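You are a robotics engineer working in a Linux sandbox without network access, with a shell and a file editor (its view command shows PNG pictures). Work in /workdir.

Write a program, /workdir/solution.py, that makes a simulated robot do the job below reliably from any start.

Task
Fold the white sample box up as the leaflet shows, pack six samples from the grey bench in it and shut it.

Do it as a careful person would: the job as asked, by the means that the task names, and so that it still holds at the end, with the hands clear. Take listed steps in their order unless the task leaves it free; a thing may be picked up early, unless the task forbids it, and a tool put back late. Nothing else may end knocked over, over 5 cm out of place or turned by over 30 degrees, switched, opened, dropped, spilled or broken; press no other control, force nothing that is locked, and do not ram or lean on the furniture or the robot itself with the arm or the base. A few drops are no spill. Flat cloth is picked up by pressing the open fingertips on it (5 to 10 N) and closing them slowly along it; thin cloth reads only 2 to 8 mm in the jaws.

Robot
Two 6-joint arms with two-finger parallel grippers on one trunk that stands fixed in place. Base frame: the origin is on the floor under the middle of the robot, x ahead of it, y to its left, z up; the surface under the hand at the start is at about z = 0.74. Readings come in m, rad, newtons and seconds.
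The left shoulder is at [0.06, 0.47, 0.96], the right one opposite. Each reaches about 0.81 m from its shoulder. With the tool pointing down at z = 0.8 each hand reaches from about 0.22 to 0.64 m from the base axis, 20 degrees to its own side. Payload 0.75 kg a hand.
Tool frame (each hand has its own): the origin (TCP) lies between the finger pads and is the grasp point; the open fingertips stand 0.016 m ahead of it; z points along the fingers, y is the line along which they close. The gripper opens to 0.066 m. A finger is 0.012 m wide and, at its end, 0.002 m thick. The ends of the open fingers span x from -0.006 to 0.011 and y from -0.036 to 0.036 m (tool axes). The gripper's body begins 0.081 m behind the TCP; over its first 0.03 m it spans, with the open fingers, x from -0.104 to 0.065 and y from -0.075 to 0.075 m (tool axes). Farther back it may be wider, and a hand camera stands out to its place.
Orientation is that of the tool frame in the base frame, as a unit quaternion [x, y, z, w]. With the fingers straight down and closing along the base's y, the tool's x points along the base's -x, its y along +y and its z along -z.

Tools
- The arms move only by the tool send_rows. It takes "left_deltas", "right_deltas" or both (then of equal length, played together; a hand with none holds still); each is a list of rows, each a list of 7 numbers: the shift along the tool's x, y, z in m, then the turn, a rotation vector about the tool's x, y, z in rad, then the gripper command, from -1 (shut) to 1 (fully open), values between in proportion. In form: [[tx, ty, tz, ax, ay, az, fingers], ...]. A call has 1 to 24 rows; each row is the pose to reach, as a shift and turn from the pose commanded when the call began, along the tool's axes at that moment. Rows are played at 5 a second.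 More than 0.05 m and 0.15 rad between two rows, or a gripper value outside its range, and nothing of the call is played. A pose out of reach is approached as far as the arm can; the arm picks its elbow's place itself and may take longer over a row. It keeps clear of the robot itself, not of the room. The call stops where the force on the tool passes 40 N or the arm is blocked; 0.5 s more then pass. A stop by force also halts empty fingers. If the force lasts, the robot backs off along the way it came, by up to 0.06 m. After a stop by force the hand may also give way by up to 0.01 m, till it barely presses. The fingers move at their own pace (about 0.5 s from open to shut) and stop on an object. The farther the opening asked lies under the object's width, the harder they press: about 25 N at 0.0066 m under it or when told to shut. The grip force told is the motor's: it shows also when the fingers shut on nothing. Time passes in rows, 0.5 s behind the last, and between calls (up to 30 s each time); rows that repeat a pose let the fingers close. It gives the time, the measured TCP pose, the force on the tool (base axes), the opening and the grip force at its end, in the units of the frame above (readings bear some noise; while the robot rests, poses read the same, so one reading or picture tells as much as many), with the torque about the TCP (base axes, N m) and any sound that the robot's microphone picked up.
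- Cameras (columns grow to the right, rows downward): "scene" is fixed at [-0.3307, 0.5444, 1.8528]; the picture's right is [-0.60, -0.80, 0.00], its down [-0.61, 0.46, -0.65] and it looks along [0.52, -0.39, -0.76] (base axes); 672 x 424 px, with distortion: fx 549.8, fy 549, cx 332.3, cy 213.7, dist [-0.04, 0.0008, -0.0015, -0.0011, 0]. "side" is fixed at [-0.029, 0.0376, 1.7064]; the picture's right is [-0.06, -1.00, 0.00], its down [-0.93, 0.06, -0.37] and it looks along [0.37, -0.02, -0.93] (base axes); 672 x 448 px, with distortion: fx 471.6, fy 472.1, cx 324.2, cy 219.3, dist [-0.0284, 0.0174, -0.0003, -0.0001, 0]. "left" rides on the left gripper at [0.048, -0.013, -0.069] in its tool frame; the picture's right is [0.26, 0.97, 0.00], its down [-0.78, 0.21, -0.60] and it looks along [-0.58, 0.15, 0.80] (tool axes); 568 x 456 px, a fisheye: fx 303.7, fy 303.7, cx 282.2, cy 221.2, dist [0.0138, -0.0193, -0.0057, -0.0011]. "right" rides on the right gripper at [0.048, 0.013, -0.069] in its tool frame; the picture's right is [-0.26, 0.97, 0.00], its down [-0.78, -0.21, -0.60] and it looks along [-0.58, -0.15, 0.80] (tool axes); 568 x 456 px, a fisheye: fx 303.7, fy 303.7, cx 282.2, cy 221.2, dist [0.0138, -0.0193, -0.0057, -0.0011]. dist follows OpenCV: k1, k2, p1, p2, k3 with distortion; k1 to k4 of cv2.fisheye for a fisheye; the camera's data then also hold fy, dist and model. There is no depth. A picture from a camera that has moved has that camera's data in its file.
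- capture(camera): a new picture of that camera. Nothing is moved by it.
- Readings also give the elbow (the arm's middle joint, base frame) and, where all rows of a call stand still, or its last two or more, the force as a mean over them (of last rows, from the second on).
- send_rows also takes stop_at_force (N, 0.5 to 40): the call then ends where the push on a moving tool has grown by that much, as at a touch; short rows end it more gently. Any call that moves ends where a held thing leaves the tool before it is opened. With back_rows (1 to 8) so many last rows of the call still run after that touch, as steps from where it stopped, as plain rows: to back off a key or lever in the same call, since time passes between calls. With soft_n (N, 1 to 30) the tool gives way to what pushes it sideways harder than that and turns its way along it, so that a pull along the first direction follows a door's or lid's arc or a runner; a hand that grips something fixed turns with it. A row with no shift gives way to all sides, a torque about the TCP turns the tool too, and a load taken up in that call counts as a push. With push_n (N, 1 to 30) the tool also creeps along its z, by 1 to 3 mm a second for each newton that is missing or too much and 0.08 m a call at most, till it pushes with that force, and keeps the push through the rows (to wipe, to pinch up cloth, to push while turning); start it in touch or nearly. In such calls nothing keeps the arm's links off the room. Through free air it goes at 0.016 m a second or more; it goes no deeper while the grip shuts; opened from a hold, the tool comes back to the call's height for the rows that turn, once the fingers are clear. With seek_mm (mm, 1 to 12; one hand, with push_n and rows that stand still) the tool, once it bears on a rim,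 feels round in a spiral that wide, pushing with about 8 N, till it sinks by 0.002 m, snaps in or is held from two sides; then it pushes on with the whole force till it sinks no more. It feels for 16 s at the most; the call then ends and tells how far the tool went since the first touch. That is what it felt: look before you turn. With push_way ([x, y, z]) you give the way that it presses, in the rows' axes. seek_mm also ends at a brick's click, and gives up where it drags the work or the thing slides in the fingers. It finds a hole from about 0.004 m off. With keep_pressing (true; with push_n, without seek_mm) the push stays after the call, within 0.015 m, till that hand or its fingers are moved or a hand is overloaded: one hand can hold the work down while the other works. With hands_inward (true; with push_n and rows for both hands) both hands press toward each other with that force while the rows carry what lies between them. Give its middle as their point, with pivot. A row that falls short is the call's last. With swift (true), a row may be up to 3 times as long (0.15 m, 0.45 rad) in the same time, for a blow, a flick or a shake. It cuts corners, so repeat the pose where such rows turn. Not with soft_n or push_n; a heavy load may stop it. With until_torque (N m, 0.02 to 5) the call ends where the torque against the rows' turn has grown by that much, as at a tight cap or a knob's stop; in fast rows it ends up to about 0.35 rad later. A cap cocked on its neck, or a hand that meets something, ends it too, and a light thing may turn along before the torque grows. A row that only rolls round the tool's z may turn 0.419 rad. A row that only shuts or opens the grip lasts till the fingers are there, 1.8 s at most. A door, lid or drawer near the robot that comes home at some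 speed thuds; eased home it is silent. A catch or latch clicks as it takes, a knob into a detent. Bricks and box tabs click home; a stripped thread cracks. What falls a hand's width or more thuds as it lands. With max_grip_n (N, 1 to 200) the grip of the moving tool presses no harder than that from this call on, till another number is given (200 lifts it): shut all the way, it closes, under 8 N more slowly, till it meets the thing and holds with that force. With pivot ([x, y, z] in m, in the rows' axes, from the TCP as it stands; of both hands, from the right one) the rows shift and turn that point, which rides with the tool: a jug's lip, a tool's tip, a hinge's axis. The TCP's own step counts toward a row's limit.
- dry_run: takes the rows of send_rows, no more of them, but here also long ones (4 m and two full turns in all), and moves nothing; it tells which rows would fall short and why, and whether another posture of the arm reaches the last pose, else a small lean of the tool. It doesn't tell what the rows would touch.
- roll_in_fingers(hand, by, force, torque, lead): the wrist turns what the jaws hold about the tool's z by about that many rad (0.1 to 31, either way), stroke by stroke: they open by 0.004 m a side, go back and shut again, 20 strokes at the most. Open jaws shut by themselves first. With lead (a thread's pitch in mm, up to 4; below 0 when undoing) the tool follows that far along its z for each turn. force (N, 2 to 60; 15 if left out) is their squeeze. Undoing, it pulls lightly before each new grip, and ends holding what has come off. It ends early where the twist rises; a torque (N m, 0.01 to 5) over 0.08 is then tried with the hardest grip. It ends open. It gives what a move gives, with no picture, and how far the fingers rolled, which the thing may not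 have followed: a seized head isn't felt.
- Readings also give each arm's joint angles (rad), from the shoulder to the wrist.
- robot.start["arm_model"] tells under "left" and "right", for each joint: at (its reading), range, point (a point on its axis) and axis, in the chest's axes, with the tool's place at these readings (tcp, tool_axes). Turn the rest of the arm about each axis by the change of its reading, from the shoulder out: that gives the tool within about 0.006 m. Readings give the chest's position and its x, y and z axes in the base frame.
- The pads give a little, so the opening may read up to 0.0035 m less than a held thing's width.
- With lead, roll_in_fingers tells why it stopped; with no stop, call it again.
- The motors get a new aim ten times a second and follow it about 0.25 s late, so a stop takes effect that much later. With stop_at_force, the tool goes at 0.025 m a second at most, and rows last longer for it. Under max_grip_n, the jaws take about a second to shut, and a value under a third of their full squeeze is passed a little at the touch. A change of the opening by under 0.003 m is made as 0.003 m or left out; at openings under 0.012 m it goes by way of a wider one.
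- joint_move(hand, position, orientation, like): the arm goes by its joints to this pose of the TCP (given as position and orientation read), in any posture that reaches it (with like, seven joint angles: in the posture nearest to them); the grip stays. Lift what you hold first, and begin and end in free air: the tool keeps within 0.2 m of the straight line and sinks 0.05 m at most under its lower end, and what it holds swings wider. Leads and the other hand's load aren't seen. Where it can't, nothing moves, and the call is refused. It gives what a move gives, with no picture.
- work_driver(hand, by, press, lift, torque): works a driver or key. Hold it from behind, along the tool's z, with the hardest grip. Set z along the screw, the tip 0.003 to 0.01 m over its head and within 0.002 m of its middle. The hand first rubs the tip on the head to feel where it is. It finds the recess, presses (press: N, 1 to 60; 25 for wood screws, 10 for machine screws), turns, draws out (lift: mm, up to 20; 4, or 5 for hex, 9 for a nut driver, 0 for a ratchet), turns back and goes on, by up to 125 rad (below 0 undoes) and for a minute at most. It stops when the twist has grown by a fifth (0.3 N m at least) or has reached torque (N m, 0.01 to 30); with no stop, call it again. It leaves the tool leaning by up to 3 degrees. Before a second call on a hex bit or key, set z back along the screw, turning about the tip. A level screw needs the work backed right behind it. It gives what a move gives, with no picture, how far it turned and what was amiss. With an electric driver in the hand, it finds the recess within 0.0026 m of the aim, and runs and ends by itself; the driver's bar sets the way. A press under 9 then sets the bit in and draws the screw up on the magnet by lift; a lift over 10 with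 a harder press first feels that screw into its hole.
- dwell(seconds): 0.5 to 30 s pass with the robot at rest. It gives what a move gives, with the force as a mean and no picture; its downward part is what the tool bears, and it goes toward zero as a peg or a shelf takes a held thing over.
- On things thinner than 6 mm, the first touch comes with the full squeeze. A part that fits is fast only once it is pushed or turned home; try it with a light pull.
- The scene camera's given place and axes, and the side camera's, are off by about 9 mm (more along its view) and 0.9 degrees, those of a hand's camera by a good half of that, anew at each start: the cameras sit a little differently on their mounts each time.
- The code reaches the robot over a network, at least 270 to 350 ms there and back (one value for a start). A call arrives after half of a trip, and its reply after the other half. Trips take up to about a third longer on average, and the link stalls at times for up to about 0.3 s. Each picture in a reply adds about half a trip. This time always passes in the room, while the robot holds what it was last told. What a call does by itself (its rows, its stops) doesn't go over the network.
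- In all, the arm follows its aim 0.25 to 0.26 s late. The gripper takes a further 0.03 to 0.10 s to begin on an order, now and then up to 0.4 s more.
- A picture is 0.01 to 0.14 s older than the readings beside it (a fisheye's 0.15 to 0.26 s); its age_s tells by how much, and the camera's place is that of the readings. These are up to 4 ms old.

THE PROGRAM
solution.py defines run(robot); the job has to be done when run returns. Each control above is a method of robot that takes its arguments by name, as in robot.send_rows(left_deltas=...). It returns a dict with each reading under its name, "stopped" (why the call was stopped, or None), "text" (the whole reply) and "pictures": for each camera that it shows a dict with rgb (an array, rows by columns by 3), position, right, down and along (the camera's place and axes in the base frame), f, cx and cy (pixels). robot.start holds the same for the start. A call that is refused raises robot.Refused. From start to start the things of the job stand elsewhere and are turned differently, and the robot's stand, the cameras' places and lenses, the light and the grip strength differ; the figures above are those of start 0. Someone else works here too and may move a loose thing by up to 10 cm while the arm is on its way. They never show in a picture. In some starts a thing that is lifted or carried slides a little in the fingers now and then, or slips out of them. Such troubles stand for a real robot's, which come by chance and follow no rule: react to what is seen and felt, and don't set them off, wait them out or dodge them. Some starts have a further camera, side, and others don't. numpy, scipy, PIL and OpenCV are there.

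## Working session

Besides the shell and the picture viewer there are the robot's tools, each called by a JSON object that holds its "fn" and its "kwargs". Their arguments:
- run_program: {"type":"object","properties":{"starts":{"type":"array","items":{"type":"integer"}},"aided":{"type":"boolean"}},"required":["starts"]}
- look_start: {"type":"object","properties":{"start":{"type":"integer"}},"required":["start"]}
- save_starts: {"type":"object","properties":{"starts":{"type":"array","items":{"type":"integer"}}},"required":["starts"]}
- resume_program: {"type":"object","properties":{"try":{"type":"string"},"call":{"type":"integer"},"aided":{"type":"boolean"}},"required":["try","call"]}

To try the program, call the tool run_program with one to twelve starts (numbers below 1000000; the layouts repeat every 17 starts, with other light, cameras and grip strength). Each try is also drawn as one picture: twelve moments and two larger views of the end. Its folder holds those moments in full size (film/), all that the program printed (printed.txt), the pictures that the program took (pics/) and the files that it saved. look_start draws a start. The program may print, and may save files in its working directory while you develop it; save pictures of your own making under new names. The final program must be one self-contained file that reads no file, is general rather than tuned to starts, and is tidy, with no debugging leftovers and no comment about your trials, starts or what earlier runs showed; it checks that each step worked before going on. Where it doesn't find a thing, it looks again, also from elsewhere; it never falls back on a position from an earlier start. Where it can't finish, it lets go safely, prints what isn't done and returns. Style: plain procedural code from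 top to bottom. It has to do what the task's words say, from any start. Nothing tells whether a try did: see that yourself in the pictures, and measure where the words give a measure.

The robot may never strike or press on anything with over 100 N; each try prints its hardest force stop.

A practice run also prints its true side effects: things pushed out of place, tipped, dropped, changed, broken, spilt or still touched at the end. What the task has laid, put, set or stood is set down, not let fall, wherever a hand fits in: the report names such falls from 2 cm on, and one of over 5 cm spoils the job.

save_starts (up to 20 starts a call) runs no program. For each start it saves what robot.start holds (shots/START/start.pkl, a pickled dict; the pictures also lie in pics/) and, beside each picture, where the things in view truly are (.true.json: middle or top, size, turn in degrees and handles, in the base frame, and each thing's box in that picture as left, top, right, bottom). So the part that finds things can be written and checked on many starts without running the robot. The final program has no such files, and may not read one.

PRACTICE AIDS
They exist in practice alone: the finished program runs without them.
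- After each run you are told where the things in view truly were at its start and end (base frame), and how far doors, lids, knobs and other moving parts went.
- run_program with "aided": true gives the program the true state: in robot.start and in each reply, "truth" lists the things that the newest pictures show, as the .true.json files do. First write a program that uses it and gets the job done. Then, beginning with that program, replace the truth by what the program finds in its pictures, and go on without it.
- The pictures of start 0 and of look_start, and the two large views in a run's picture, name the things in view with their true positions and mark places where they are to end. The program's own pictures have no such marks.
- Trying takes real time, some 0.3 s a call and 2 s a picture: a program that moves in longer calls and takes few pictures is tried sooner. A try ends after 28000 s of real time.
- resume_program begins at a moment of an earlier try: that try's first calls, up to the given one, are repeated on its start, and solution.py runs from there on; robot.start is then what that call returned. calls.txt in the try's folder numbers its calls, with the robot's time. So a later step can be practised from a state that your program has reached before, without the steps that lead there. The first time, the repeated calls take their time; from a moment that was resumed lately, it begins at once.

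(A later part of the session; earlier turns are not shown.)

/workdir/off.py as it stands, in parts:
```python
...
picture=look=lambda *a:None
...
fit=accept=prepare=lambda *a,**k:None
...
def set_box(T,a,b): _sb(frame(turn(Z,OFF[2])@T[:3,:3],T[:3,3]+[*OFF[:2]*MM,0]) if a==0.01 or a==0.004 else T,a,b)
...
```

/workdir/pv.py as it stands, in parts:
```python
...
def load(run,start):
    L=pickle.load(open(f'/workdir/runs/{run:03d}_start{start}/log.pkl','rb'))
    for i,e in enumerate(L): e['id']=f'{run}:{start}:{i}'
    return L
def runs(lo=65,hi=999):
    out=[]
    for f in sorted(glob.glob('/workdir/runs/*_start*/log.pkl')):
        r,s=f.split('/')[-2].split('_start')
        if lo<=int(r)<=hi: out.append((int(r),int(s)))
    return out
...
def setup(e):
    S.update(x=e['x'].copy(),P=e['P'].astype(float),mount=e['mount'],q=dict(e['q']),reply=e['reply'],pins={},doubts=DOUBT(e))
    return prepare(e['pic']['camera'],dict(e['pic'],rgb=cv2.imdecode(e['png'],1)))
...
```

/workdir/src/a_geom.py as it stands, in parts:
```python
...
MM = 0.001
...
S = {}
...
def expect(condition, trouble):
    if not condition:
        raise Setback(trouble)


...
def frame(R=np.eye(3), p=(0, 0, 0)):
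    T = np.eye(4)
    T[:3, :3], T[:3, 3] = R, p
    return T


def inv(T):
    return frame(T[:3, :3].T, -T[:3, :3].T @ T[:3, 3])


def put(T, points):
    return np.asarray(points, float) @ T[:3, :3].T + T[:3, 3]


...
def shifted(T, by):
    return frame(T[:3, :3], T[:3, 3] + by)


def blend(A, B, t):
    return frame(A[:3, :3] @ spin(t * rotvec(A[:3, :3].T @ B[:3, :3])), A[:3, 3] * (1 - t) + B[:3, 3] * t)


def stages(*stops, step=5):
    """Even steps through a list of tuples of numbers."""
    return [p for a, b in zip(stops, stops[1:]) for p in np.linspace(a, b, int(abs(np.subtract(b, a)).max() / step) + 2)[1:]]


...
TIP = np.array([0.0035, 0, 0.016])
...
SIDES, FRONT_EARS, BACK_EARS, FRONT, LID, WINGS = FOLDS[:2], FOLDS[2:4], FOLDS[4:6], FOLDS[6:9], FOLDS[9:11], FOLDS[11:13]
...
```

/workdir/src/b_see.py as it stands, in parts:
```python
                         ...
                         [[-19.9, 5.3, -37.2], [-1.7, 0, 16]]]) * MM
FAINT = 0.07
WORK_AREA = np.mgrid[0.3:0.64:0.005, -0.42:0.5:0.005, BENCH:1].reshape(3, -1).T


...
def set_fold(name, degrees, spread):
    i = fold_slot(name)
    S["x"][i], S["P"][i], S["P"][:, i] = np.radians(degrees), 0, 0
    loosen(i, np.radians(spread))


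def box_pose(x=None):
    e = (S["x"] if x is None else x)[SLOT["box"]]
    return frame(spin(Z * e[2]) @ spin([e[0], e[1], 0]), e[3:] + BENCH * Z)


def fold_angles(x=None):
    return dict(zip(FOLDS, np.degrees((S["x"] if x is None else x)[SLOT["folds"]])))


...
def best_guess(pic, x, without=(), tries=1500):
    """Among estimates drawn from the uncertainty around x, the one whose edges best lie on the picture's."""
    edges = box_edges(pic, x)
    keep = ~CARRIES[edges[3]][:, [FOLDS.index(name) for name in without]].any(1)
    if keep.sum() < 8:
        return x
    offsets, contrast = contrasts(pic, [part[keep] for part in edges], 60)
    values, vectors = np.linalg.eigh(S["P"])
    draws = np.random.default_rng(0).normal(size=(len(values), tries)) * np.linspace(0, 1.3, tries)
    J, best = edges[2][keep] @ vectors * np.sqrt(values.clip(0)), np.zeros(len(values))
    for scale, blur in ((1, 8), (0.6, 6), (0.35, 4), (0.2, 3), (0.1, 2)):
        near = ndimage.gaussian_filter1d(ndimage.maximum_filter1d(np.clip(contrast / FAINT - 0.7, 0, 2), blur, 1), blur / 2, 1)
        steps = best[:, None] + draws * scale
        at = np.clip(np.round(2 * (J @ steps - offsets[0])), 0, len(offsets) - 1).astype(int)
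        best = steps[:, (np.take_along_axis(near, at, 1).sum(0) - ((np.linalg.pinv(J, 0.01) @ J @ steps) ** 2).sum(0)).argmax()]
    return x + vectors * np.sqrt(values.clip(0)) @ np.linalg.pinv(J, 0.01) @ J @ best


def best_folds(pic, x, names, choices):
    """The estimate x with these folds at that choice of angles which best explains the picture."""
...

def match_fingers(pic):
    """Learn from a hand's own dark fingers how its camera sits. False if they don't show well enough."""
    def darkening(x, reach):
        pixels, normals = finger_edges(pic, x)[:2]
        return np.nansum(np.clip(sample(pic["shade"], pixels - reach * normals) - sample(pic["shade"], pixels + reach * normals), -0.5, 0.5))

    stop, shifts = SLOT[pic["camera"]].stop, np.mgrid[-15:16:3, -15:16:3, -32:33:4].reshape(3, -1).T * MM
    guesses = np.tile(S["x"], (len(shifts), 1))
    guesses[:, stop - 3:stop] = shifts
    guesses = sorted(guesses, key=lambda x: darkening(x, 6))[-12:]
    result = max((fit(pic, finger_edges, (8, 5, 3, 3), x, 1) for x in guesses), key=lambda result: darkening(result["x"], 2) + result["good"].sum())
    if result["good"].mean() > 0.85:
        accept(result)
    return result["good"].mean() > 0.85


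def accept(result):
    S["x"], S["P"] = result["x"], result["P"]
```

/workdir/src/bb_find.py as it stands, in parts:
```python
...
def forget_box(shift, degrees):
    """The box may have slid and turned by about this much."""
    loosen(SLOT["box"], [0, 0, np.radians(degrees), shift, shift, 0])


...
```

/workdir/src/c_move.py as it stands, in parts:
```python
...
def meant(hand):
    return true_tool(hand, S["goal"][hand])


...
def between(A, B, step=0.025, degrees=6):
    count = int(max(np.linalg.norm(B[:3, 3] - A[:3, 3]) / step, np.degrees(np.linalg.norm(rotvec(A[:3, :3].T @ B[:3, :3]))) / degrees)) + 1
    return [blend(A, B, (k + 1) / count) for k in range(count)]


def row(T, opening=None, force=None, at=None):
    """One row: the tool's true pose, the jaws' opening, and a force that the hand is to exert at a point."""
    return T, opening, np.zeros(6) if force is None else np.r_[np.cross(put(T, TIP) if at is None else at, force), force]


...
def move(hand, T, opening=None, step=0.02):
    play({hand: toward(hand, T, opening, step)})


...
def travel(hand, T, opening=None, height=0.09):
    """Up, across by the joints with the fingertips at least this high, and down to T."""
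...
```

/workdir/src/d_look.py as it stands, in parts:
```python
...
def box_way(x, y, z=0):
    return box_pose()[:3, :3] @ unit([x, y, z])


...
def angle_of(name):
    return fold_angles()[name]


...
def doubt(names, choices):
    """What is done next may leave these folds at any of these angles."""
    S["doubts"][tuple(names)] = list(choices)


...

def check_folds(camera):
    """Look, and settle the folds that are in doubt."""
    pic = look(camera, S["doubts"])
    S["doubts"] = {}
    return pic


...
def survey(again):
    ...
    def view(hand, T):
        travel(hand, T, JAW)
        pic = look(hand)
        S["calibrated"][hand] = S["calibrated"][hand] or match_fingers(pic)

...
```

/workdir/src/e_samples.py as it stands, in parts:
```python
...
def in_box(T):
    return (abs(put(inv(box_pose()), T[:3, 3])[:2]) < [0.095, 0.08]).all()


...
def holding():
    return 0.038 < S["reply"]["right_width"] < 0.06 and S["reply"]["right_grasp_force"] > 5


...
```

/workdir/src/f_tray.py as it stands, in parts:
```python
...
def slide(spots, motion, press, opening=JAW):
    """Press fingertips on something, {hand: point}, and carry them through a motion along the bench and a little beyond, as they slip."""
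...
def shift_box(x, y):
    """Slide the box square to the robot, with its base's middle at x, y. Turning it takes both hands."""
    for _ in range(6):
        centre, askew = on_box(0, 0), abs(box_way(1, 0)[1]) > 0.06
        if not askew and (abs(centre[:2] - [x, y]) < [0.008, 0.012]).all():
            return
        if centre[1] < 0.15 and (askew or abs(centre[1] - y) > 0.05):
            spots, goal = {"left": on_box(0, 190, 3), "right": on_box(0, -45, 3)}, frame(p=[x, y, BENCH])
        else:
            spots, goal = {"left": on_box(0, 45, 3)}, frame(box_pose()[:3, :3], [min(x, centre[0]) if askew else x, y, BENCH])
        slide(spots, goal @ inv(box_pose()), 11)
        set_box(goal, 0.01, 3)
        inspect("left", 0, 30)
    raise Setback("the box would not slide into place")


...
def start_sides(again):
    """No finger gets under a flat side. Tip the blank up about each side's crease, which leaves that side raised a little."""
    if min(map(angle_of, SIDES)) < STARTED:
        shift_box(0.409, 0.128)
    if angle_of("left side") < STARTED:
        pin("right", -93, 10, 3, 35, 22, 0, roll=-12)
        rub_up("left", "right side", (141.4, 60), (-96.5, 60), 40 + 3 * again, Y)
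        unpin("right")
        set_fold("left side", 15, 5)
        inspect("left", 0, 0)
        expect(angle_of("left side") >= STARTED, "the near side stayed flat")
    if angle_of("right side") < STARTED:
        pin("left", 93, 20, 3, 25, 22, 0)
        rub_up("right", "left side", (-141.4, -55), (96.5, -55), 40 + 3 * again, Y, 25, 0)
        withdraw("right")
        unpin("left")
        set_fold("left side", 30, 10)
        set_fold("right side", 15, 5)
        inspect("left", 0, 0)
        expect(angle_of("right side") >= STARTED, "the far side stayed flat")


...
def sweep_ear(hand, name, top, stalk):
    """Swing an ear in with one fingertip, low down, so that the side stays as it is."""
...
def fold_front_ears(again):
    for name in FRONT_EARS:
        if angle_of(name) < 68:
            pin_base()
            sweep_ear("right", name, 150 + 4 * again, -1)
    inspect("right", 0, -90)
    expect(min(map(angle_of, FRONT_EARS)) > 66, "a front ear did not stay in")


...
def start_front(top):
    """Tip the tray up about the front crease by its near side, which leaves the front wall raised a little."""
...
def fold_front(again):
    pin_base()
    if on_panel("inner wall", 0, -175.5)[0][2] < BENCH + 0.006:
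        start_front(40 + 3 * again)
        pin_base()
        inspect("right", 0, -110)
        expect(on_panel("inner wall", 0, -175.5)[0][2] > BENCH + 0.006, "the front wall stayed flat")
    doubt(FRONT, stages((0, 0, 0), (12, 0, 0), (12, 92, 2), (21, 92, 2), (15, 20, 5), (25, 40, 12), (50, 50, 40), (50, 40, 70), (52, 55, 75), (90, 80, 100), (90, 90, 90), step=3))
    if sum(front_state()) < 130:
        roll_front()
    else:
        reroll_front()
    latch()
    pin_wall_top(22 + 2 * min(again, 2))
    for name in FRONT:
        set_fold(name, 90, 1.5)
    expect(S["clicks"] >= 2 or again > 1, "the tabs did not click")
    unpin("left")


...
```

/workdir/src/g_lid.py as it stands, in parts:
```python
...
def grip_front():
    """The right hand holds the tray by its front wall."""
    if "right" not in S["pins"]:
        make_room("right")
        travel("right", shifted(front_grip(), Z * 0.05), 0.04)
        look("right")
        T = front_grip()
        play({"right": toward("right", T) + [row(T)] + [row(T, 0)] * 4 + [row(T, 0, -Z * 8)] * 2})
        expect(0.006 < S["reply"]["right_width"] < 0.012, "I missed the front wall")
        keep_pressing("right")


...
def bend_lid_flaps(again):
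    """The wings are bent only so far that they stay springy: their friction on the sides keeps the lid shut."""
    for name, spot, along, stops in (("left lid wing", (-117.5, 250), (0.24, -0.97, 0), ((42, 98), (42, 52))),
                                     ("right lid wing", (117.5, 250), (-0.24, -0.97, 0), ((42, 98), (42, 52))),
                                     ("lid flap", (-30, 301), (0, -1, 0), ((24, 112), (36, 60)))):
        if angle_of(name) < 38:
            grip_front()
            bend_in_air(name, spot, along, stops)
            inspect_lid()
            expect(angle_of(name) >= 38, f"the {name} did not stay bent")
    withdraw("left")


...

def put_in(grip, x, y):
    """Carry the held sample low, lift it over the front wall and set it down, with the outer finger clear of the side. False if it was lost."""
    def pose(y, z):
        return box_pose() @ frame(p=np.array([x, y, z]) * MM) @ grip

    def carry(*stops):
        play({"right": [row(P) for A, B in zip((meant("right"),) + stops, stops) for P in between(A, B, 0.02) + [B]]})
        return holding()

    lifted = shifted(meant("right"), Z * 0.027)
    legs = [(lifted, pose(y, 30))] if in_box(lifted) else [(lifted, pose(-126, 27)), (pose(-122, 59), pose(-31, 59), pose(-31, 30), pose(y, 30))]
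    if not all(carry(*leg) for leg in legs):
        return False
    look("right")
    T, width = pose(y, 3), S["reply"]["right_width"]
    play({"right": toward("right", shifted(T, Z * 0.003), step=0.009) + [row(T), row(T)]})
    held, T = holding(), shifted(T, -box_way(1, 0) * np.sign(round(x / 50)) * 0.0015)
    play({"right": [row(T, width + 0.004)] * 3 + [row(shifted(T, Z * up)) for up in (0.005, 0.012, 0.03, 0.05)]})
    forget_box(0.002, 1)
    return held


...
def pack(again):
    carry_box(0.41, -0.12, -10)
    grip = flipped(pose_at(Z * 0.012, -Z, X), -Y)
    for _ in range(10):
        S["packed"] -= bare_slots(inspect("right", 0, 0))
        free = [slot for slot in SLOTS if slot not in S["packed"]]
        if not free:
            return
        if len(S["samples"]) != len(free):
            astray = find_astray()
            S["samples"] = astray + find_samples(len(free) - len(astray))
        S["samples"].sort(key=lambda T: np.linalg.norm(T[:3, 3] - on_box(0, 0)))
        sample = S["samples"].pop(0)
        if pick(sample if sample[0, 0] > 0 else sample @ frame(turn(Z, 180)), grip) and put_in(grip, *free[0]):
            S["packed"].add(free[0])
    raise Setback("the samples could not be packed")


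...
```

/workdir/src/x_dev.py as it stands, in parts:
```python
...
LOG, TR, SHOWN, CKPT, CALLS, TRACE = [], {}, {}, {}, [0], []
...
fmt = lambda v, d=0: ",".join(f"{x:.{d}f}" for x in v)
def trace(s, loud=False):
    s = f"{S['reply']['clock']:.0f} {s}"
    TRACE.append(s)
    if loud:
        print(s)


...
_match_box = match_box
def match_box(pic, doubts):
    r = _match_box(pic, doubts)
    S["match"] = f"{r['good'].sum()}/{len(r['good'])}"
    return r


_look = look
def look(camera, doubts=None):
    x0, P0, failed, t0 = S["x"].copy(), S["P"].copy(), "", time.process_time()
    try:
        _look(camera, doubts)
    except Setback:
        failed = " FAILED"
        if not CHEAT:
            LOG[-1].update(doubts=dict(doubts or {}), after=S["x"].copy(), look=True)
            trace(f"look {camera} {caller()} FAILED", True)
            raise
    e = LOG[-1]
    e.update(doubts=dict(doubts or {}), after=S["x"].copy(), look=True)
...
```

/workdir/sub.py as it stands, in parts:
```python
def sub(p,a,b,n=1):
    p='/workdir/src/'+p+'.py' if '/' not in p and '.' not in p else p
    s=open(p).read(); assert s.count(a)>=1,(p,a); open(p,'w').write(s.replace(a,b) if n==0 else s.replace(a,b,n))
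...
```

```bash
cd /workdir && cat > tmp/t2.py <<'E'
import glob,re,sys
for f in sorted(glob.glob('/workdir/runs/0[7-9][0-9]_start*/trace.txt')):
    s=f.split('/')[-2]
    if int(s[:3])<int(sys.argv[1]): continue
    st={}; out=[]; t=0
    for l in open(f):
        for k,v in re.findall(r' (\w+)=(-?\d+)',l): st[k]=int(v)
        g=lambda *a:'/'.join(str(st.get(k)) for k in a)
        m=re.search(r'box \S+ t(\d+)',l)
        if 'box ' in l: t=int(m[1]) if m else 0
        if ' pin:12' in l: p=re.search(r'\|(\w) (\S+).*F(\S+)',l).groups()
        if 'rub_up:30' in l:
            a=l.split('|'); q=re.search(r'(\w) (\S+).*F(\S+)',a[2]).groups()
            out.append(f"{p[0]} {p[1].split(',')[0]} F{p[2].split(',')[2]} > {q[1].split(',')[0]} F{q[2]} t{t} {g('ls','rs')} {re.search(r'w[0-9]+',a[1])[0]}")
        if 'look left start_sides' in l: out.append('= '+g('ls','rs'))
    if out: print(s[1:3],s[9:],' | '.join(out))
E
python3 tmp/t2.py 72; grep -c . runs/079_start110/trace.txt; grep -E "==|SETBACK|FAILED|##" runs/079_start110/trace.txt | cut -c1-120; grep -E "SETBACK|FAILED|##|inspect_lid|bend_in_air" runs/079_start104/trace.txt | cut -c1-170 | head -24
```

```text
72 10 r -94 F27 > -97 F-0,-1,28 t38 38/6 w43 | = 11/1 | l 93 F28 > 95 F0,-2,26 t37 40/38 w4 | = 34/16
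72 15 r -98 F13 > -101 F2,3,18 t38 38/5 w45 | = 11/1 | = 11/1 | l 92 F30 > 93 F0,-2,25 t0 36/1 w0 | = 14/1 | l 94 F28 > 97 F2,-3,26 t47 34/47 w2 | = 38/15
72 2 r -96 F25 > -98 F0,-1,28 t39 39/5 w48 | = 12/1 | l 93 F26 > 96 F-2,-1,25 t38 44/38 w2 | = 37/16
72 5 r -95 F20 > -99 F-1,-0,30 t37 37/7 w46 | = 15/2 | l 94 F31 > 97 F-0,-1,27 t38 35/38 w15 | = 35/11
72 7 r -97 F21 > -99 F2,1,24 t39 39/5 w45 | = 11/1 | l 92 F24 > 95 F3,-2,23 t37 43/37 w2 | = 35/16
72 8 r -96 F27 > -98 F-2,-2,30 t39 39/5 w46 | = 11/1 | l 92 F22 > 95 F0,-2,26 t36 43/36 w7 | = 38/15
75 13 r -94 F23 > -97 F-0,-3,27 t39 39/3 w44 | = 12/1 | l 92 F26 > 95 F-1,-0,27 t37 41/37 w3 | = 33/16
75 14 r -97 F23 > -98 F-2,-1,27 t39 39/5 w48 | = 11/1 | l 91 F25 > 94 F-1,-1,25 t37 40/37 w17 | = 35/16
75 15 r -94 F26 > -97 F0,-3,28 t38 38/5 w47 | = 12/1 | l 92 F25 > 96 F4,-3,24 t36 42/36 w13 | = 35/16
75 36 r -96 F27 > -98 F-0,-2,29 t39 39/5 w45 | = 11/1 | l 92 F25 > 95 F-0,-1,27 t37 37/37 w16 | = 36/16
75 43 r -94 F22 > -98 F-1,0,28 t39 39/5 w45 | = 12/1 | l 91 F23 > 94 F2,-2,24 t38 44/38 w2 | = 35/16
75 9 r -95 F24 > -95 F2,4,27 t0 12/0 w34 | = 12/0 | l 92 F28 > 96 F-2,2,26 t37 34/37 w22 | = 32/16
79 102 r -95 F20 > -98 F3,5,25 t0 1/0 w17 | = 1/0 | r -96 F21 > -99 F4,4,26 t0 4/1 w25 | = 4/1 | r -97 F21 > -100 F-0,3,-0 t0 13/1 w40 | = 9/1
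79 103 r -95 F22 > -98 F0,3,25 t38 38/6 w45 | = 11/1 | l 92 F24 > 95 F4,-2,27 t36 40/36 w14 | = 38/15
79 104 r -97 F22 > -99 F-1,-1,24 t38 38/3 w47 | = 11/1 | l 91 F25 > 94 F3,-3,26 t37 38/37 w8 | = 35/16
79 105 r -93 F27 > -96 F-1,-1,29 t39 39/5 w48 | = 11/1 | l 91 F23 > 94 F1,-3,26 t37 44/37 w6 | = 34/16
79 106 r -97 F23 > -98 F-0,-1,26 t39 39/5 w45 | = 11/1 | l 91 F24 > 94 F2,-4,26 t37 39/37 w10 | = 37/16
79 107 r -97 F22 > -99 F-0,0,26 t42 42/6 w48 | = 13/1 | l 92 F27 > 97 F4,-1,4 t42 37/41 w3
79 108 r -95 F25 > -97 F1,-1,28 t39 39/6 w48 | = 12/1 | l 93 F23 > 95 F1,-1,25 t36 45/36 w8 | = 36/15
79 109 r -94 F20 > -101 F-1,3,26 t38 38/6 w43 | = 11/1 | l 91 F27 > 95 F-1,-1,27 t36 40/36 w12 | = 36/16
79 110 r -95 F23 > -100 F-0,1,26 t39 38/6 w45 | = 11/1 | l 92 F26 > 96 F1,-0,25 t36 42/36 w9 | = 36/16
79 111 r -97 F22 > -99 F2,3,25 t39 38/5 w47 | = 10/0 | l 92 F24 > 94 F1,-1,26 t36 38/36 w15 | = 37/16
79 112 r -94 F25 > -96 F-1,-1,28 t39 39/6 w47 | = 11/1 | l 92 F25 > 95 F1,-2,26 t36 42/36 w16 | = 36/15
79 113 r -98 F22 > -100 F-0,2,26 t38 38/5 w48 | = 10/0 | l 92 F26 > 95 F2,-1,26 t38 39/38 w3 | = 34/16
276
0 == survey 0
50 == clear_bench 0
137 ## stopped in row 5 (right hand): the held thing left the tool; the commanded pose is now the measured one
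256 ## stopped in row 7 (right hand): the held thing left the tool; the commanded pose is now the measured one
359 == start_sides 0
507 == fold_sides 0
582 == fold_front_ears 0
660 == fold_front 0
732 ## heard: click, click
743 == fold_back_ears 0
788 == raise_lid 0
825 == bend_lid_flaps 0
906 == pack 0
992 ## stopped in row 5 (right hand): the held thing left the tool; the commanded pose is now the measured one
1168 == shut 0
579 ## heard: click, click
674 #291 look left inspect_lid:2 230/283 err -0,5,-0.6  0.5s
681 #294 look left bend_in_air:8 328/394 err -0,4,-0.7  0.2s
686 #295 bend_in_air:10 box 409,-33,0 |l -118,221,95 lag -1,-1,0 w1.8 g29 F-4,4,4
691 #296 bend_in_air:13 box 408,-32,0 bw=43 llw=96 l=-1 |l -89,190,133 lag -0,0,0 w1.8 g29 F-5,3,-0
695 #297 bend_in_air:14 box 409,-31,0 llw=48 |l -115,220,167 lag 1,-3,-1 w24.8 g0 F5,-5,-2
702 #301 look left inspect_lid:2 230/276 err -1,3,-0.7  0.5s
702 bend_lid_flaps SETBACK the left lid wing did not stay bent
738 #318 look left bend_in_air:8 124/176 err -1,4,-0.5 llw37/48 0.1s
743 #319 bend_in_air:10 box 410,-32,-1 llw=37 |l -111,212,110 lag 1,0,1 w1.8 g29 F-6,5,3
746 #320 bend_in_air:13 box 409,-31,0 bw=40 llw=96 |l -88,192,132 lag 1,1,-0 w1.8 g29 F-6,3,-1
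751 #321 bend_in_air:14  llw=51 |l -115,224,165 lag 1,-0,-3 w24.8 g0 F5,-4,-3
758 #325 look left inspect_lid:2 232/277 err -1,4,-0.5  0.5s
765 #328 look left bend_in_air:8 150/193 err -1,4,-0.5  0.1s
770 #329 bend_in_air:10  |l 117,220,99 lag -1,1,-0 w1.8 g29 F1,2,3
775 #330 bend_in_air:13 box 409,-32,-1 rlw=96 |l 91,194,130 lag 2,2,-1 w1.8 g29 F11,-4,-3
779 #331 bend_in_air:14  rlw=48 |l 116,227,165 lag 0,1,-1 w24.8 g0 F-1,0,-5
782 #334 look left inspect_lid:2 220/271 err -1,5,0.4  0.5s
789 #337 look left bend_in_air:8 223/257 err -1,4,0.4  0.1s
793 #338 bend_in_air:10  bw=35 |l -29,262,127 lag 1,0,-1 w1.8 g29 F-6,2,3
799 #339 bend_in_air:13 box 409,-31,0 bw=22 lf=110 |l -29,251,93 lag 1,1,1 w1.8 g29 F-8,10,2
804 #340 bend_in_air:14  lf=56 |l -29,241,183 lag 1,1,-1 w24.8 g0 F0,0,-5
808 #343 look left inspect_lid:2 292/342 err -1,3,-0.6  0.5s
```

```bash
cd /workdir && cat > tmp/a1.py <<'E'
# robustness of the first matches: several seeds on the survey's pictures
exec(open('/workdir/pv.py').read())
rng0=np.random.default_rng
t0=time.time()
for r,s in runs(75):
    L=load(r,s)
    es=[e for e in L if e['who'].startswith('view')]
    pick_=[e for e in es if e['pic']['camera']=='left'][:1]+[e for e in es if e['pic']['camera']=='right'][:2]
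    out=[]
    for e in pick_:
        v=[]
        for seed in range(6):
            pic=setup(e); np.random.default_rng=lambda _,seed=seed: rng0(seed)
            res=match_box(pic,{}); v.append(res['good'].mean())
        out.append(e['pic']['camera'][0]+' '+' '.join(f'{a*100:.0f}' for a in v))
    print(r,s,' | '.join(out),flush=True)
print(time.time()-t0)
E
python3 tmp/a1.py
```

```text
75 13 l 92 92 92 92 92 92 | r 95 95 94 94 94 94 | r 95 95 95 95 95 95
75 14 l 97 97 97 97 97 97 | r 94 94 94 94 94 94 | r 99 99 99 99 99 99
75 15 l 96 96 96 96 96 96 | r 98 98 98 98 98 98 | r 96 96 96 96 96 96
75 36 l 94 94 94 94 94 94 | r 90 90 90 90 90 90 | r 96 96 96 96 96 96
75 43 l 96 96 96 96 96 96 | r 95 95 95 95 26 95 | r 94 94 94 94 94 94
75 9 l 92 92 92 92 92 92 | r 99 99 98 98 99 99 | r 92 92 92 92 92 92
76 43 
78 43 
79 102 l 95 95 95 95 95 95 | r 78 93 93 93 93 55 | r 35 34 34 35 34 34
79 103 l 95 95 95 95 95 95 | r 97 97 97 97 97 97 | r 96 96 96 96 96 96
79 104 l 92 92 92 92 92 92 | r 90 90 90 90 90 90 | r 96 96 96 96 96 96
79 105 l 93 93 93 93 93 93 | r 98 98 98 98 98 98 | r 95 95 95 95 95 95
79 106 l 97 97 97 97 97 97 | r 93 94 94 93 93 93 | r 96 96 96 96 96 96
79 107 l 96 96 96 96 96 96 | r 98 98 98 98 98 98 | r 97 97 97 97 97 97
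79 108 l 97 97 97 97 97 97 | r 90 90 90 90 90 90 | r 99 99 99 99 99 99
79 109 l 95 95 95 95 95 95 | r 94 94 93 93 93 94 | r 96 96 96 96 96 96
79 110 l 94 94 94 94 94 94 | r 94 94 94 94 94 94 | r 97 97 97 97 97 97
79 111 l 92 92 92 92 92 92 | r 30 98 68 45 98 98 | r 95 95 95 95 95 95
79 112 l 96 96 96 96 96 96 | r 92 92 92 92 92 91 | r 98 98 98 98 98 98
79 113 l 96 96 96 96 96 96 | r 91 44 91 91 91 91 | r 94 94 94 94 94 94
36.232473850250244
```

```bash
cd /workdir && cat exp_drop.py res.py sub.py; sed -n 130,214p src/x_dev.py; grep -c "slide:14" runs/079_*/trace.txt | tr '\n' ' '
```

```text
# practice only: open the fingers over the tray once or twice, to try the recovery
_play2, NTH = play, [0]
def play(paths, **options):
    f = sys._getframe(1)
    if f.f_code.co_name == "carry" and len(f.f_locals["stops"]) == 4:
        NTH[0] += 1
        cut = {1: 0.95, 3: 0.55, 5: 0.7, 8: 0.45}.get(NTH[0])
        if cut:
            rows = paths["right"]
            k = int(len(rows) * cut)
            paths = {"right": rows[:k] + [row(rows[k][0], 0.052)] * 3 + [row(shifted(rows[k][0], Z * 0.03), 0)] * 2}
            trace(f"DROP {put(inv(box_pose()) @ rows[k][0], TIP) * 1000}", True)
    _play2(paths, **options)
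# python3 res.py STEP UNTIL|- RUN:START ...: build solution.py that resumes those tries at that step
import sys,glob,pickle,base64,zlib,subprocess
subprocess.run(['./build.sh'])
out={}
for a in sys.argv[3:]:
    r,s=a.split(':'); d=glob.glob(f'runs/{int(r):03d}_start{s}')[0]
    c=pickle.load(open(d+'/ckpt.pkl','rb'))[sys.argv[1]]
    out[pickle.loads(c[1])['reply']['clock']]=c; print('try',d[5:],'call',c[0])
open('solution.py','a').write(f'\n\nFROM = "{sys.argv[1]}"\nUNTIL = "{sys.argv[2]}"\nRESUME = "{base64.b64encode(zlib.compress(pickle.dumps(out))).decode()}"\n')
def sub(p,a,b,n=1):
    p='/workdir/src/'+p+'.py' if '/' not in p and '.' not in p else p
    s=open(p).read(); assert s.count(a)>=1,(p,a); open(p,'w').write(s.replace(a,b) if n==0 else s.replace(a,b,n))
def cut(p,a,b,new):
    p='/workdir/src/'+p+'.py' if '/' not in p and '.' not in p else p
    s=open(p).read(); i=s.index(a); j=s.index(b,i+1) if b else len(s); open(p,'w').write(s[:i]+new+s[j:])
        d -= S.get("offset", 0)
        wrong = {n: a for n, a in e["folds"].items() if abs(f[n] - a) > (4 if n in SIDES + LID + FRONT[:1] else 8)}
        big = bool(failed or wrong or abs(dyaw) > 1.6 or abs(d).max() > (4 if "offset" in S else 25))
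        trace(f"#{CALLS[0]} look {camera} {caller()}{failed} {S['match']} err {fmt(d)},{dyaw:.1f} " + " ".join(f"{AB[n]}{f[n]:.0f}/{a:.0f}" for n, a in wrong.items()) + " FIX" * (big and CHEAT) + f" {time.process_time() - t0:.1f}s" + state())
        if big and CHEAT:
            S["fixes"] = S.get("fixes", 0) + 1
            S["x"], S["P"] = x0, P0
            inject(e["folds"])
            S["x"][117:119] += S.get("offset", 0) * MM
            r = match_box(S["pic"], {})
            if r["good"].sum() > 25:
                accept(r)
    else:
        x = S["x"][SLOT["box"]]
        trace(f"#{CALLS[0]} look {camera} {caller()} {S['match']} box {fmt(x[3:5] * 1000)},{np.degrees(x[2]):.0f} moved {fmt((S['x'] - x0)[117:119] * 1000)} " + " ".join(f"{AB[n]}={angle_of(n):.0f}" for n in sum(doubts or {}, ())))
    return S["pic"]


class Counting:
    def __init__(self, robot):
        self.robot, self.start, self.Refused = robot, robot.start, robot.Refused

    def __getattr__(self, name):
        def call(**kw):
            CALLS[0] += 1
            return getattr(self.robot, name)(**kw)
        return call


def checkpoint(label):
    keep = {k: v for k, v in S.items() if k not in ("robot", "pic")}
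    keep["reply"] = {k: v for k, v in S["reply"].items() if k != "pictures"}
    CKPT[label] = (CALLS[0], pickle.dumps(keep), pickle.dumps(TR))


class Done(BaseException):
    pass


def staged(step):
    def wrapped(again):
        if not again:
            checkpoint(step.__name__)
            if step.__name__ == UNTIL:
                raise Done
        trace(f"== {step.__name__} {again}")
        fixes = S.get("fixes", 0)
        try:
            step(again)
        except (Setback, S["robot"].Refused) as trouble:
            trace(f"{step.__name__} SETBACK {str(trouble)[:90]}", True)
            if again + 1 >= GIVE_UP:
                raise Done
            raise
        if step.__name__ == "survey" and "base" in TR:
            S["offset"] = (S["x"][117:119] - TR["base"]["centre"][:2]) * 1000
        trace(f"{step.__name__} ok" + (f" ({S['fixes'] - fixes} fixes)" if S.get("fixes", 0) > fixes else ""))
    wrapped.__name__ = step.__name__
    return wrapped


GIVE_UP = 9
_begin, _run = begin, run
def begin(robot):
    if not RESUME:
        return _begin(robot)
    known = pickle.loads(zlib.decompress(base64.b64decode(RESUME)))
    CALLS[0], saved, tr = known[min(known, key=lambda t: abs(t - robot.start["clock"]))]
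    S.update(pickle.loads(saved), robot=robot)
    TR.update(pickle.loads(tr))


def run(robot):
    global STEPS
    names = [step.__name__ for _, step in STEPS]
    STEPS = [(a, staged(globals()[step.__name__])) for a, step in STEPS[names.index(FROM) if FROM else 0:]]
    try:
        _run(Counting(robot))
    except Done:
        pass
    finally:
        checkpoint("end")
        open("trace.txt", "w").write("\n".join(TRACE) + "\n")
        pickle.dump(LOG, open("log.pkl", "wb"))
        pickle.dump(CKPT, open("ckpt.pkl", "wb"))
runs/079_start102/trace.txt:4 runs/079_start103/trace.txt:5 runs/079_start104/trace.txt:4 runs/079_start105/trace.txt:3 runs/079_start106/trace.txt:3 runs/079_start107/trace.txt:6 runs/079_start108/trace.txt:5 runs/079_start109/trace.txt:3 runs/079_start110/trace.txt:6 runs/079_start111/trace.txt:5 runs/079_start112/trace.txt:4 runs/079_start113/trace.txt:3 
```

```bash
cd /workdir && python3 - <<'E'
from sub import *
sub('b_see','FAINT = 0.07\n','FAINT = 0.07\nCHANCE = np.random.default_rng(0)\n')
sub('b_see','np.random.default_rng(0).normal(size=(len(values), tries))','CHANCE.normal(size=(len(values), tries))')
cut('b_see','def match_box(pic, doubts):','def match_fingers','''def merit(result):
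    return (result["good"] - 0.35).sum()


def best_fit(pic, x):
    """Search around x and fit, again and again till most edges match."""
    best = None
    for _ in range(6):
        result = fit(pic, box_edges, (8, 5, 3, 3), best_guess(pic, x))
        if best is None or merit(result) > merit(best) + 5:
            best = result
        if best["good"].sum() >= 0.8 * len(best["good"]):
            break
    return best


def match_box(pic, doubts):
    """The estimate brought into line with a picture. The doubts tell what other angles some folds may have, {names: choices}."""
    results = [best_fit(pic, S["x"])]
    if doubts:
        x = best_guess(pic, S["x"], sum(doubts, ()))
        for names, choices in doubts.items():
            x = best_folds(pic, x, names, choices)
            for name in names:
                set_fold(name, fold_angles(x)[name], 4)
        results.append(best_fit(pic, x))
    return max(results, key=merit)


''')
cut('d_look','def look(camera','def check_folds','''def look(camera, doubts=None, share=0.5):
    """Take a picture and bring the estimate into line with it, if that share of the box's edges matches.

    In a passing look, without doubts, a poor match is a setback only if it shows much and the box was free to move."""
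    pic = picture(camera)
    result = match_box(pic, doubts or {})
    good = result["good"]
    if good.sum() >= max(20, share * len(good)):
        accept(result)
    else:
        expect(doubts is None and (len(good) < 60 or good.mean() > 0.25 or S["pins"]), "the box is not as I expected it")
    return pic


''')
sub('d_look','        pic = look(hand)\n','        pic = look(hand, {}, 0.75 - 0.08 * again)\n')
sub('x_dev','def look(camera, doubts=None):','def look(camera, doubts=None, share=0.5):')
sub('x_dev','_look(camera, doubts)','_look(camera, doubts, share)')
sub('f_tray','''    for _ in range(6):
        centre, askew''','''    for _ in range(8):
        centre, askew''')
sub('f_tray','''        slide(spots, goal @ inv(box_pose()), 11)
        set_box(goal, 0.01, 3)
''','''        motion = goal @ inv(box_pose())
        slide(spots, motion, 11)
        set_box(blend(box_pose(), goal, 0.85), 0.012, 3 + 12 * abs(motion[0, 1]))
''')
sub('f_tray','40 + 3 * again, Y)','40, Y)')
sub('f_tray','40 + 3 * again, Y, 25, 0)','40, Y, 25, 0)')
sub('f_tray','start_front(40 + 3 * again)','start_front(40)')
sub('f_tray','sweep_ear("right", name, 150 + 4 * again, -1)','sweep_ear("right", name, 163 + 2 * again, -1)')
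sub('f_tray','''    doubt(FRONT, stages((0, 0, 0), (12, 0, 0), (12, 92, 2), (21, 92, 2), (15, 20, 5), (25, 40, 12), (50, 50, 40), (50, 40, 70), (52, 55, 75), (90, 80, 100), (90, 90, 90), step=3))
''','''    rolls = stages((0, 0), (34, 12), (52, 25), (50, 40), (40, 70), (55, 75), step=4) + [(92, 2)]
    doubt(FRONT, [(front, *roll) for front in range(8, 57, 4) for roll in rolls] + [(90, 80, 100), (90, 90, 90)])
''')
sub('g_lid','if angle_of(name) < 38:','if angle_of(name) < 30:')
sub('g_lid','expect(angle_of(name) >= 38,','expect(angle_of(name) >= 30,')
cut('g_lid','def put_in(grip, x, y):','    look("right")\n    T, width','''def lay_flat(grip, x):
    """A sample that is lost over the front wall may lean on it. Stroke down on both sides of the wall, so that it slides flat."""
    for y, way in ((-64, 1), (-92, -1)):
        high, start, end = (box_pose() @ frame(p=np.array([x, y + way * out, z]) * MM) @ grip for out, z in ((0, 66), (0, 50), (19, 14)))
        travel("right", high, 0, 0.078)
        play({"right": [row(P) for P in between(high, start, 0.008) + between(start, end, 0.005) + [end, shifted(end, Z * 0.02)]]})
    forget_box(0.002, 1)


def put_in(grip, x, y):
    """Carry the held sample low, lift it over the front wall and set it down, with the outer finger clear of the side. False if it was lost."""
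    def pose(y, z):
        return box_pose() @ frame(p=np.array([x, y, z]) * MM) @ grip

    def carry(*stops):
        play({"right": [row(P) for A, B in zip((meant("right"),) + stops, stops) for P in between(A, B, 0.02) + [B]]})
        return holding()

    lifted = shifted(meant("right"), Z * 0.027)
    if not carry(lifted, pose(y, 30) if in_box(lifted) else pose(-126, 27)):
        return False
    if not in_box(lifted) and not carry(pose(-122, 59), pose(-31, 59), pose(-31, 30), pose(y, 30)):
        lay_flat(grip, x)
        return False
''')
E
cat > exp_drop.py <<'E'
# practice only: open the fingers over the front wall, to try the recovery
_play2, NTH = play, [0]
def play(paths, **options):
    f = sys._getframe(1)
    if f.f_code.co_name == "carry" and len(f.f_locals["stops"]) == 4:
        NTH[0] += 1
        cut = {1: -68, 3: -86, 5: -58, 7: -104, 9: -77}.get(NTH[0])
        if cut and S["robot"].start["right_position"][0] > 0:
            rows = paths["right"]
            k = [put(inv(box_pose()) @ r[0], TIP)[1] * 1000 > cut for r in rows].index(True)
            T = shifted(rows[k][0], box_way(0, 1) * (cut * MM - put(inv(box_pose()) @ rows[k][0], TIP)[1]))
            paths = {"right": rows[:k] + [row(T)] * 2 + [row(T, 0.054)] * 3 + [row(shifted(T, Z * 0.03), 0.054)] * 2 + [row(shifted(T, Z * 0.03), 0)] * 3}
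            trace(f"DROP {put(inv(box_pose()) @ T, TIP) * 1000}", True)
            _play2(paths, **options)
            picture("right")
            trace("tilts " + str([(fmt(put(inv(box_pose()), t["centre"]) * 1000), t["tilt"]) for t in LOG[-1]["samples"] if t["centre"][1] > -0.27]), True)
            return
    _play2(paths, **options)
_lay = lay_flat
def lay_flat(grip, x):
    _lay(grip, x)
    picture("right")
    trace("after " + str([(fmt(put(inv(box_pose()), t["centre"]) * 1000), t["tilt"]) for t in LOG[-1]["samples"] if t["centre"][1] > -0.27]), True)
E
sed -i 's/for _ in range(10):\n        S\["packed"\]/XX/' src/g_lid.py; python3 - <<'E'
import sys; sys.path.insert(0,'/workdir')
from sub import *
sub('g_lid','    for _ in range(10):\n        S["packed"]','    for _ in range(12):\n        S["packed"]')
E
cat build.sh; cat off.py | head -40; sed -i 's/pic=setup(e); np.random.default_rng=lambda _,seed=seed: rng0(seed)/pic=setup(e)/' tmp/a1.py; python3 tmp/a1.py | grep -E "43 |102|111|113"
```

```text
#!/bin/bash
cd /workdir; cat src/[a-w]*_*.py src/x_dev.py ${1:-exp.py} > solution.py; python3 -m py_compile solution.py
# offline kinematic check against a perfectly tracking fake robot: python3 off.py LAYOUT [FROM_STEP] [UNTIL_STEP]
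import glob,pickle,sys,json
from scipy.spatial import cKDTree
exec(''.join(open(f).read() for f in sorted(glob.glob('/workdir/src/[a-w]*_*.py'))))
def boxpts(x,y,z,d=10):
    g=[np.linspace(a,b,max(2,int((b-a)/d)+1)) for a,b in (x,y,z)]
    return np.stack(np.meshgrid(*g),-1).reshape(-1,3)
BODYP=np.r_[boxpts((-22,22),(-75,75),(-103,-76)),boxpts((-104,-60),(-22,22),(-125,-85)),boxpts((-60,30),(-30,30),(-200,-103),15),boxpts((38,65),(-22,22),(-80,-59))]*MM
def fingers(w):
    P=[]
    for z in np.linspace(8,-76,15):
        d=16-z; hx=min(28,5+d*0.34); t=min(28,1.5+d*0.45)
        P+=[(3.5*(d<30)+sx*hx,s*(w*500+y),z) for s in(-1,1) for sx in(-1,0,1) for y in (d*0.087,t)]
    return np.array(P)*MM
W={}
def merge(known,seen): return [F for F in known if all(np.linalg.norm(F[:3,3]-T[:3,3])>0.035 for T in seen)]+seen
def caller():
    f=sys._getframe(2); n=[]
    while f and len(n)<2:
        if f.f_code.co_name not in ('play','move','squeeze'): n.append(f.f_code.co_name+f':{f.f_lineno-f.f_code.co_firstlineno}')
        f=f.f_back
    return '<'.join(n)
class Fake:
    Refused=KeyError
    def __init__(s,n):
        s.start=pickle.load(open(f'/workdir/shots/{n}/start.pkl','rb')); s.t=0
    def reply(s):
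        r={'stopped':None,'text':'','clock':s.t,'heard':'click'}
        for h in HANDS:
            q=S['goal'][h]; r[h+'_joint angles']=np.insert(q,2,0); r[h+'_position']=told(h,q)[:3,3]; o=S['opening'][h]
            r[h+'_width']=o if o>0 else S['w0']; r[h+'_grasp_force']=20*(o==0)
        return r
    def send_rows(s,**k):
        s.t+=max(len(k.get(h+'_deltas',[])) for h in HANDS)*.2+.9
        return s.reply()
    def joint_move(s,**k): return s.reply()
def low(k,v,extra=''):
    if v<W.get(k,(9,))[0]: W[k]=(v,extra)
def cloud(h,T,w): return put(T,np.r_[BODYP,fingers(w)])
_play=play
75 43 l 96 96 96 96 96 96 | r 95 95 95 95 95 95 | r 94 94 94 94 94 94
76 43 
78 43 
79 102 l 95 95 95 95 95 95 | r 93 93 93 93 92 93 | r 34 35 34 35 34 34
79 111 l 92 92 92 93 92 92 | r 98 98 98 98 98 98 | r 95 95 95 95 95 95
79 113 l 96 96 96 96 96 96 | r 91 91 91 91 91 91 | r 94 94 94 94 94 94
```

```bash
cd /workdir && python3 off.py 7 fold_back_ears 2>&1 | grep -E "sweep|Setback|Error" | cut -c1-200 | head -20; sed -i 's/ and S\["robot"\].start\["right_position"\]\[0\] > 0//' exp_drop.py; ./build.sh exp_drop.py
```

```text
   sweep_ear:18<fold_front_ears:4 hands 16
   sweep_ear:19<fold_front_ears:4 hands 16
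   sweep_ear:18<fold_front_ears:4 hands 16
   sweep_ear:19<fold_front_ears:4 hands 16
```

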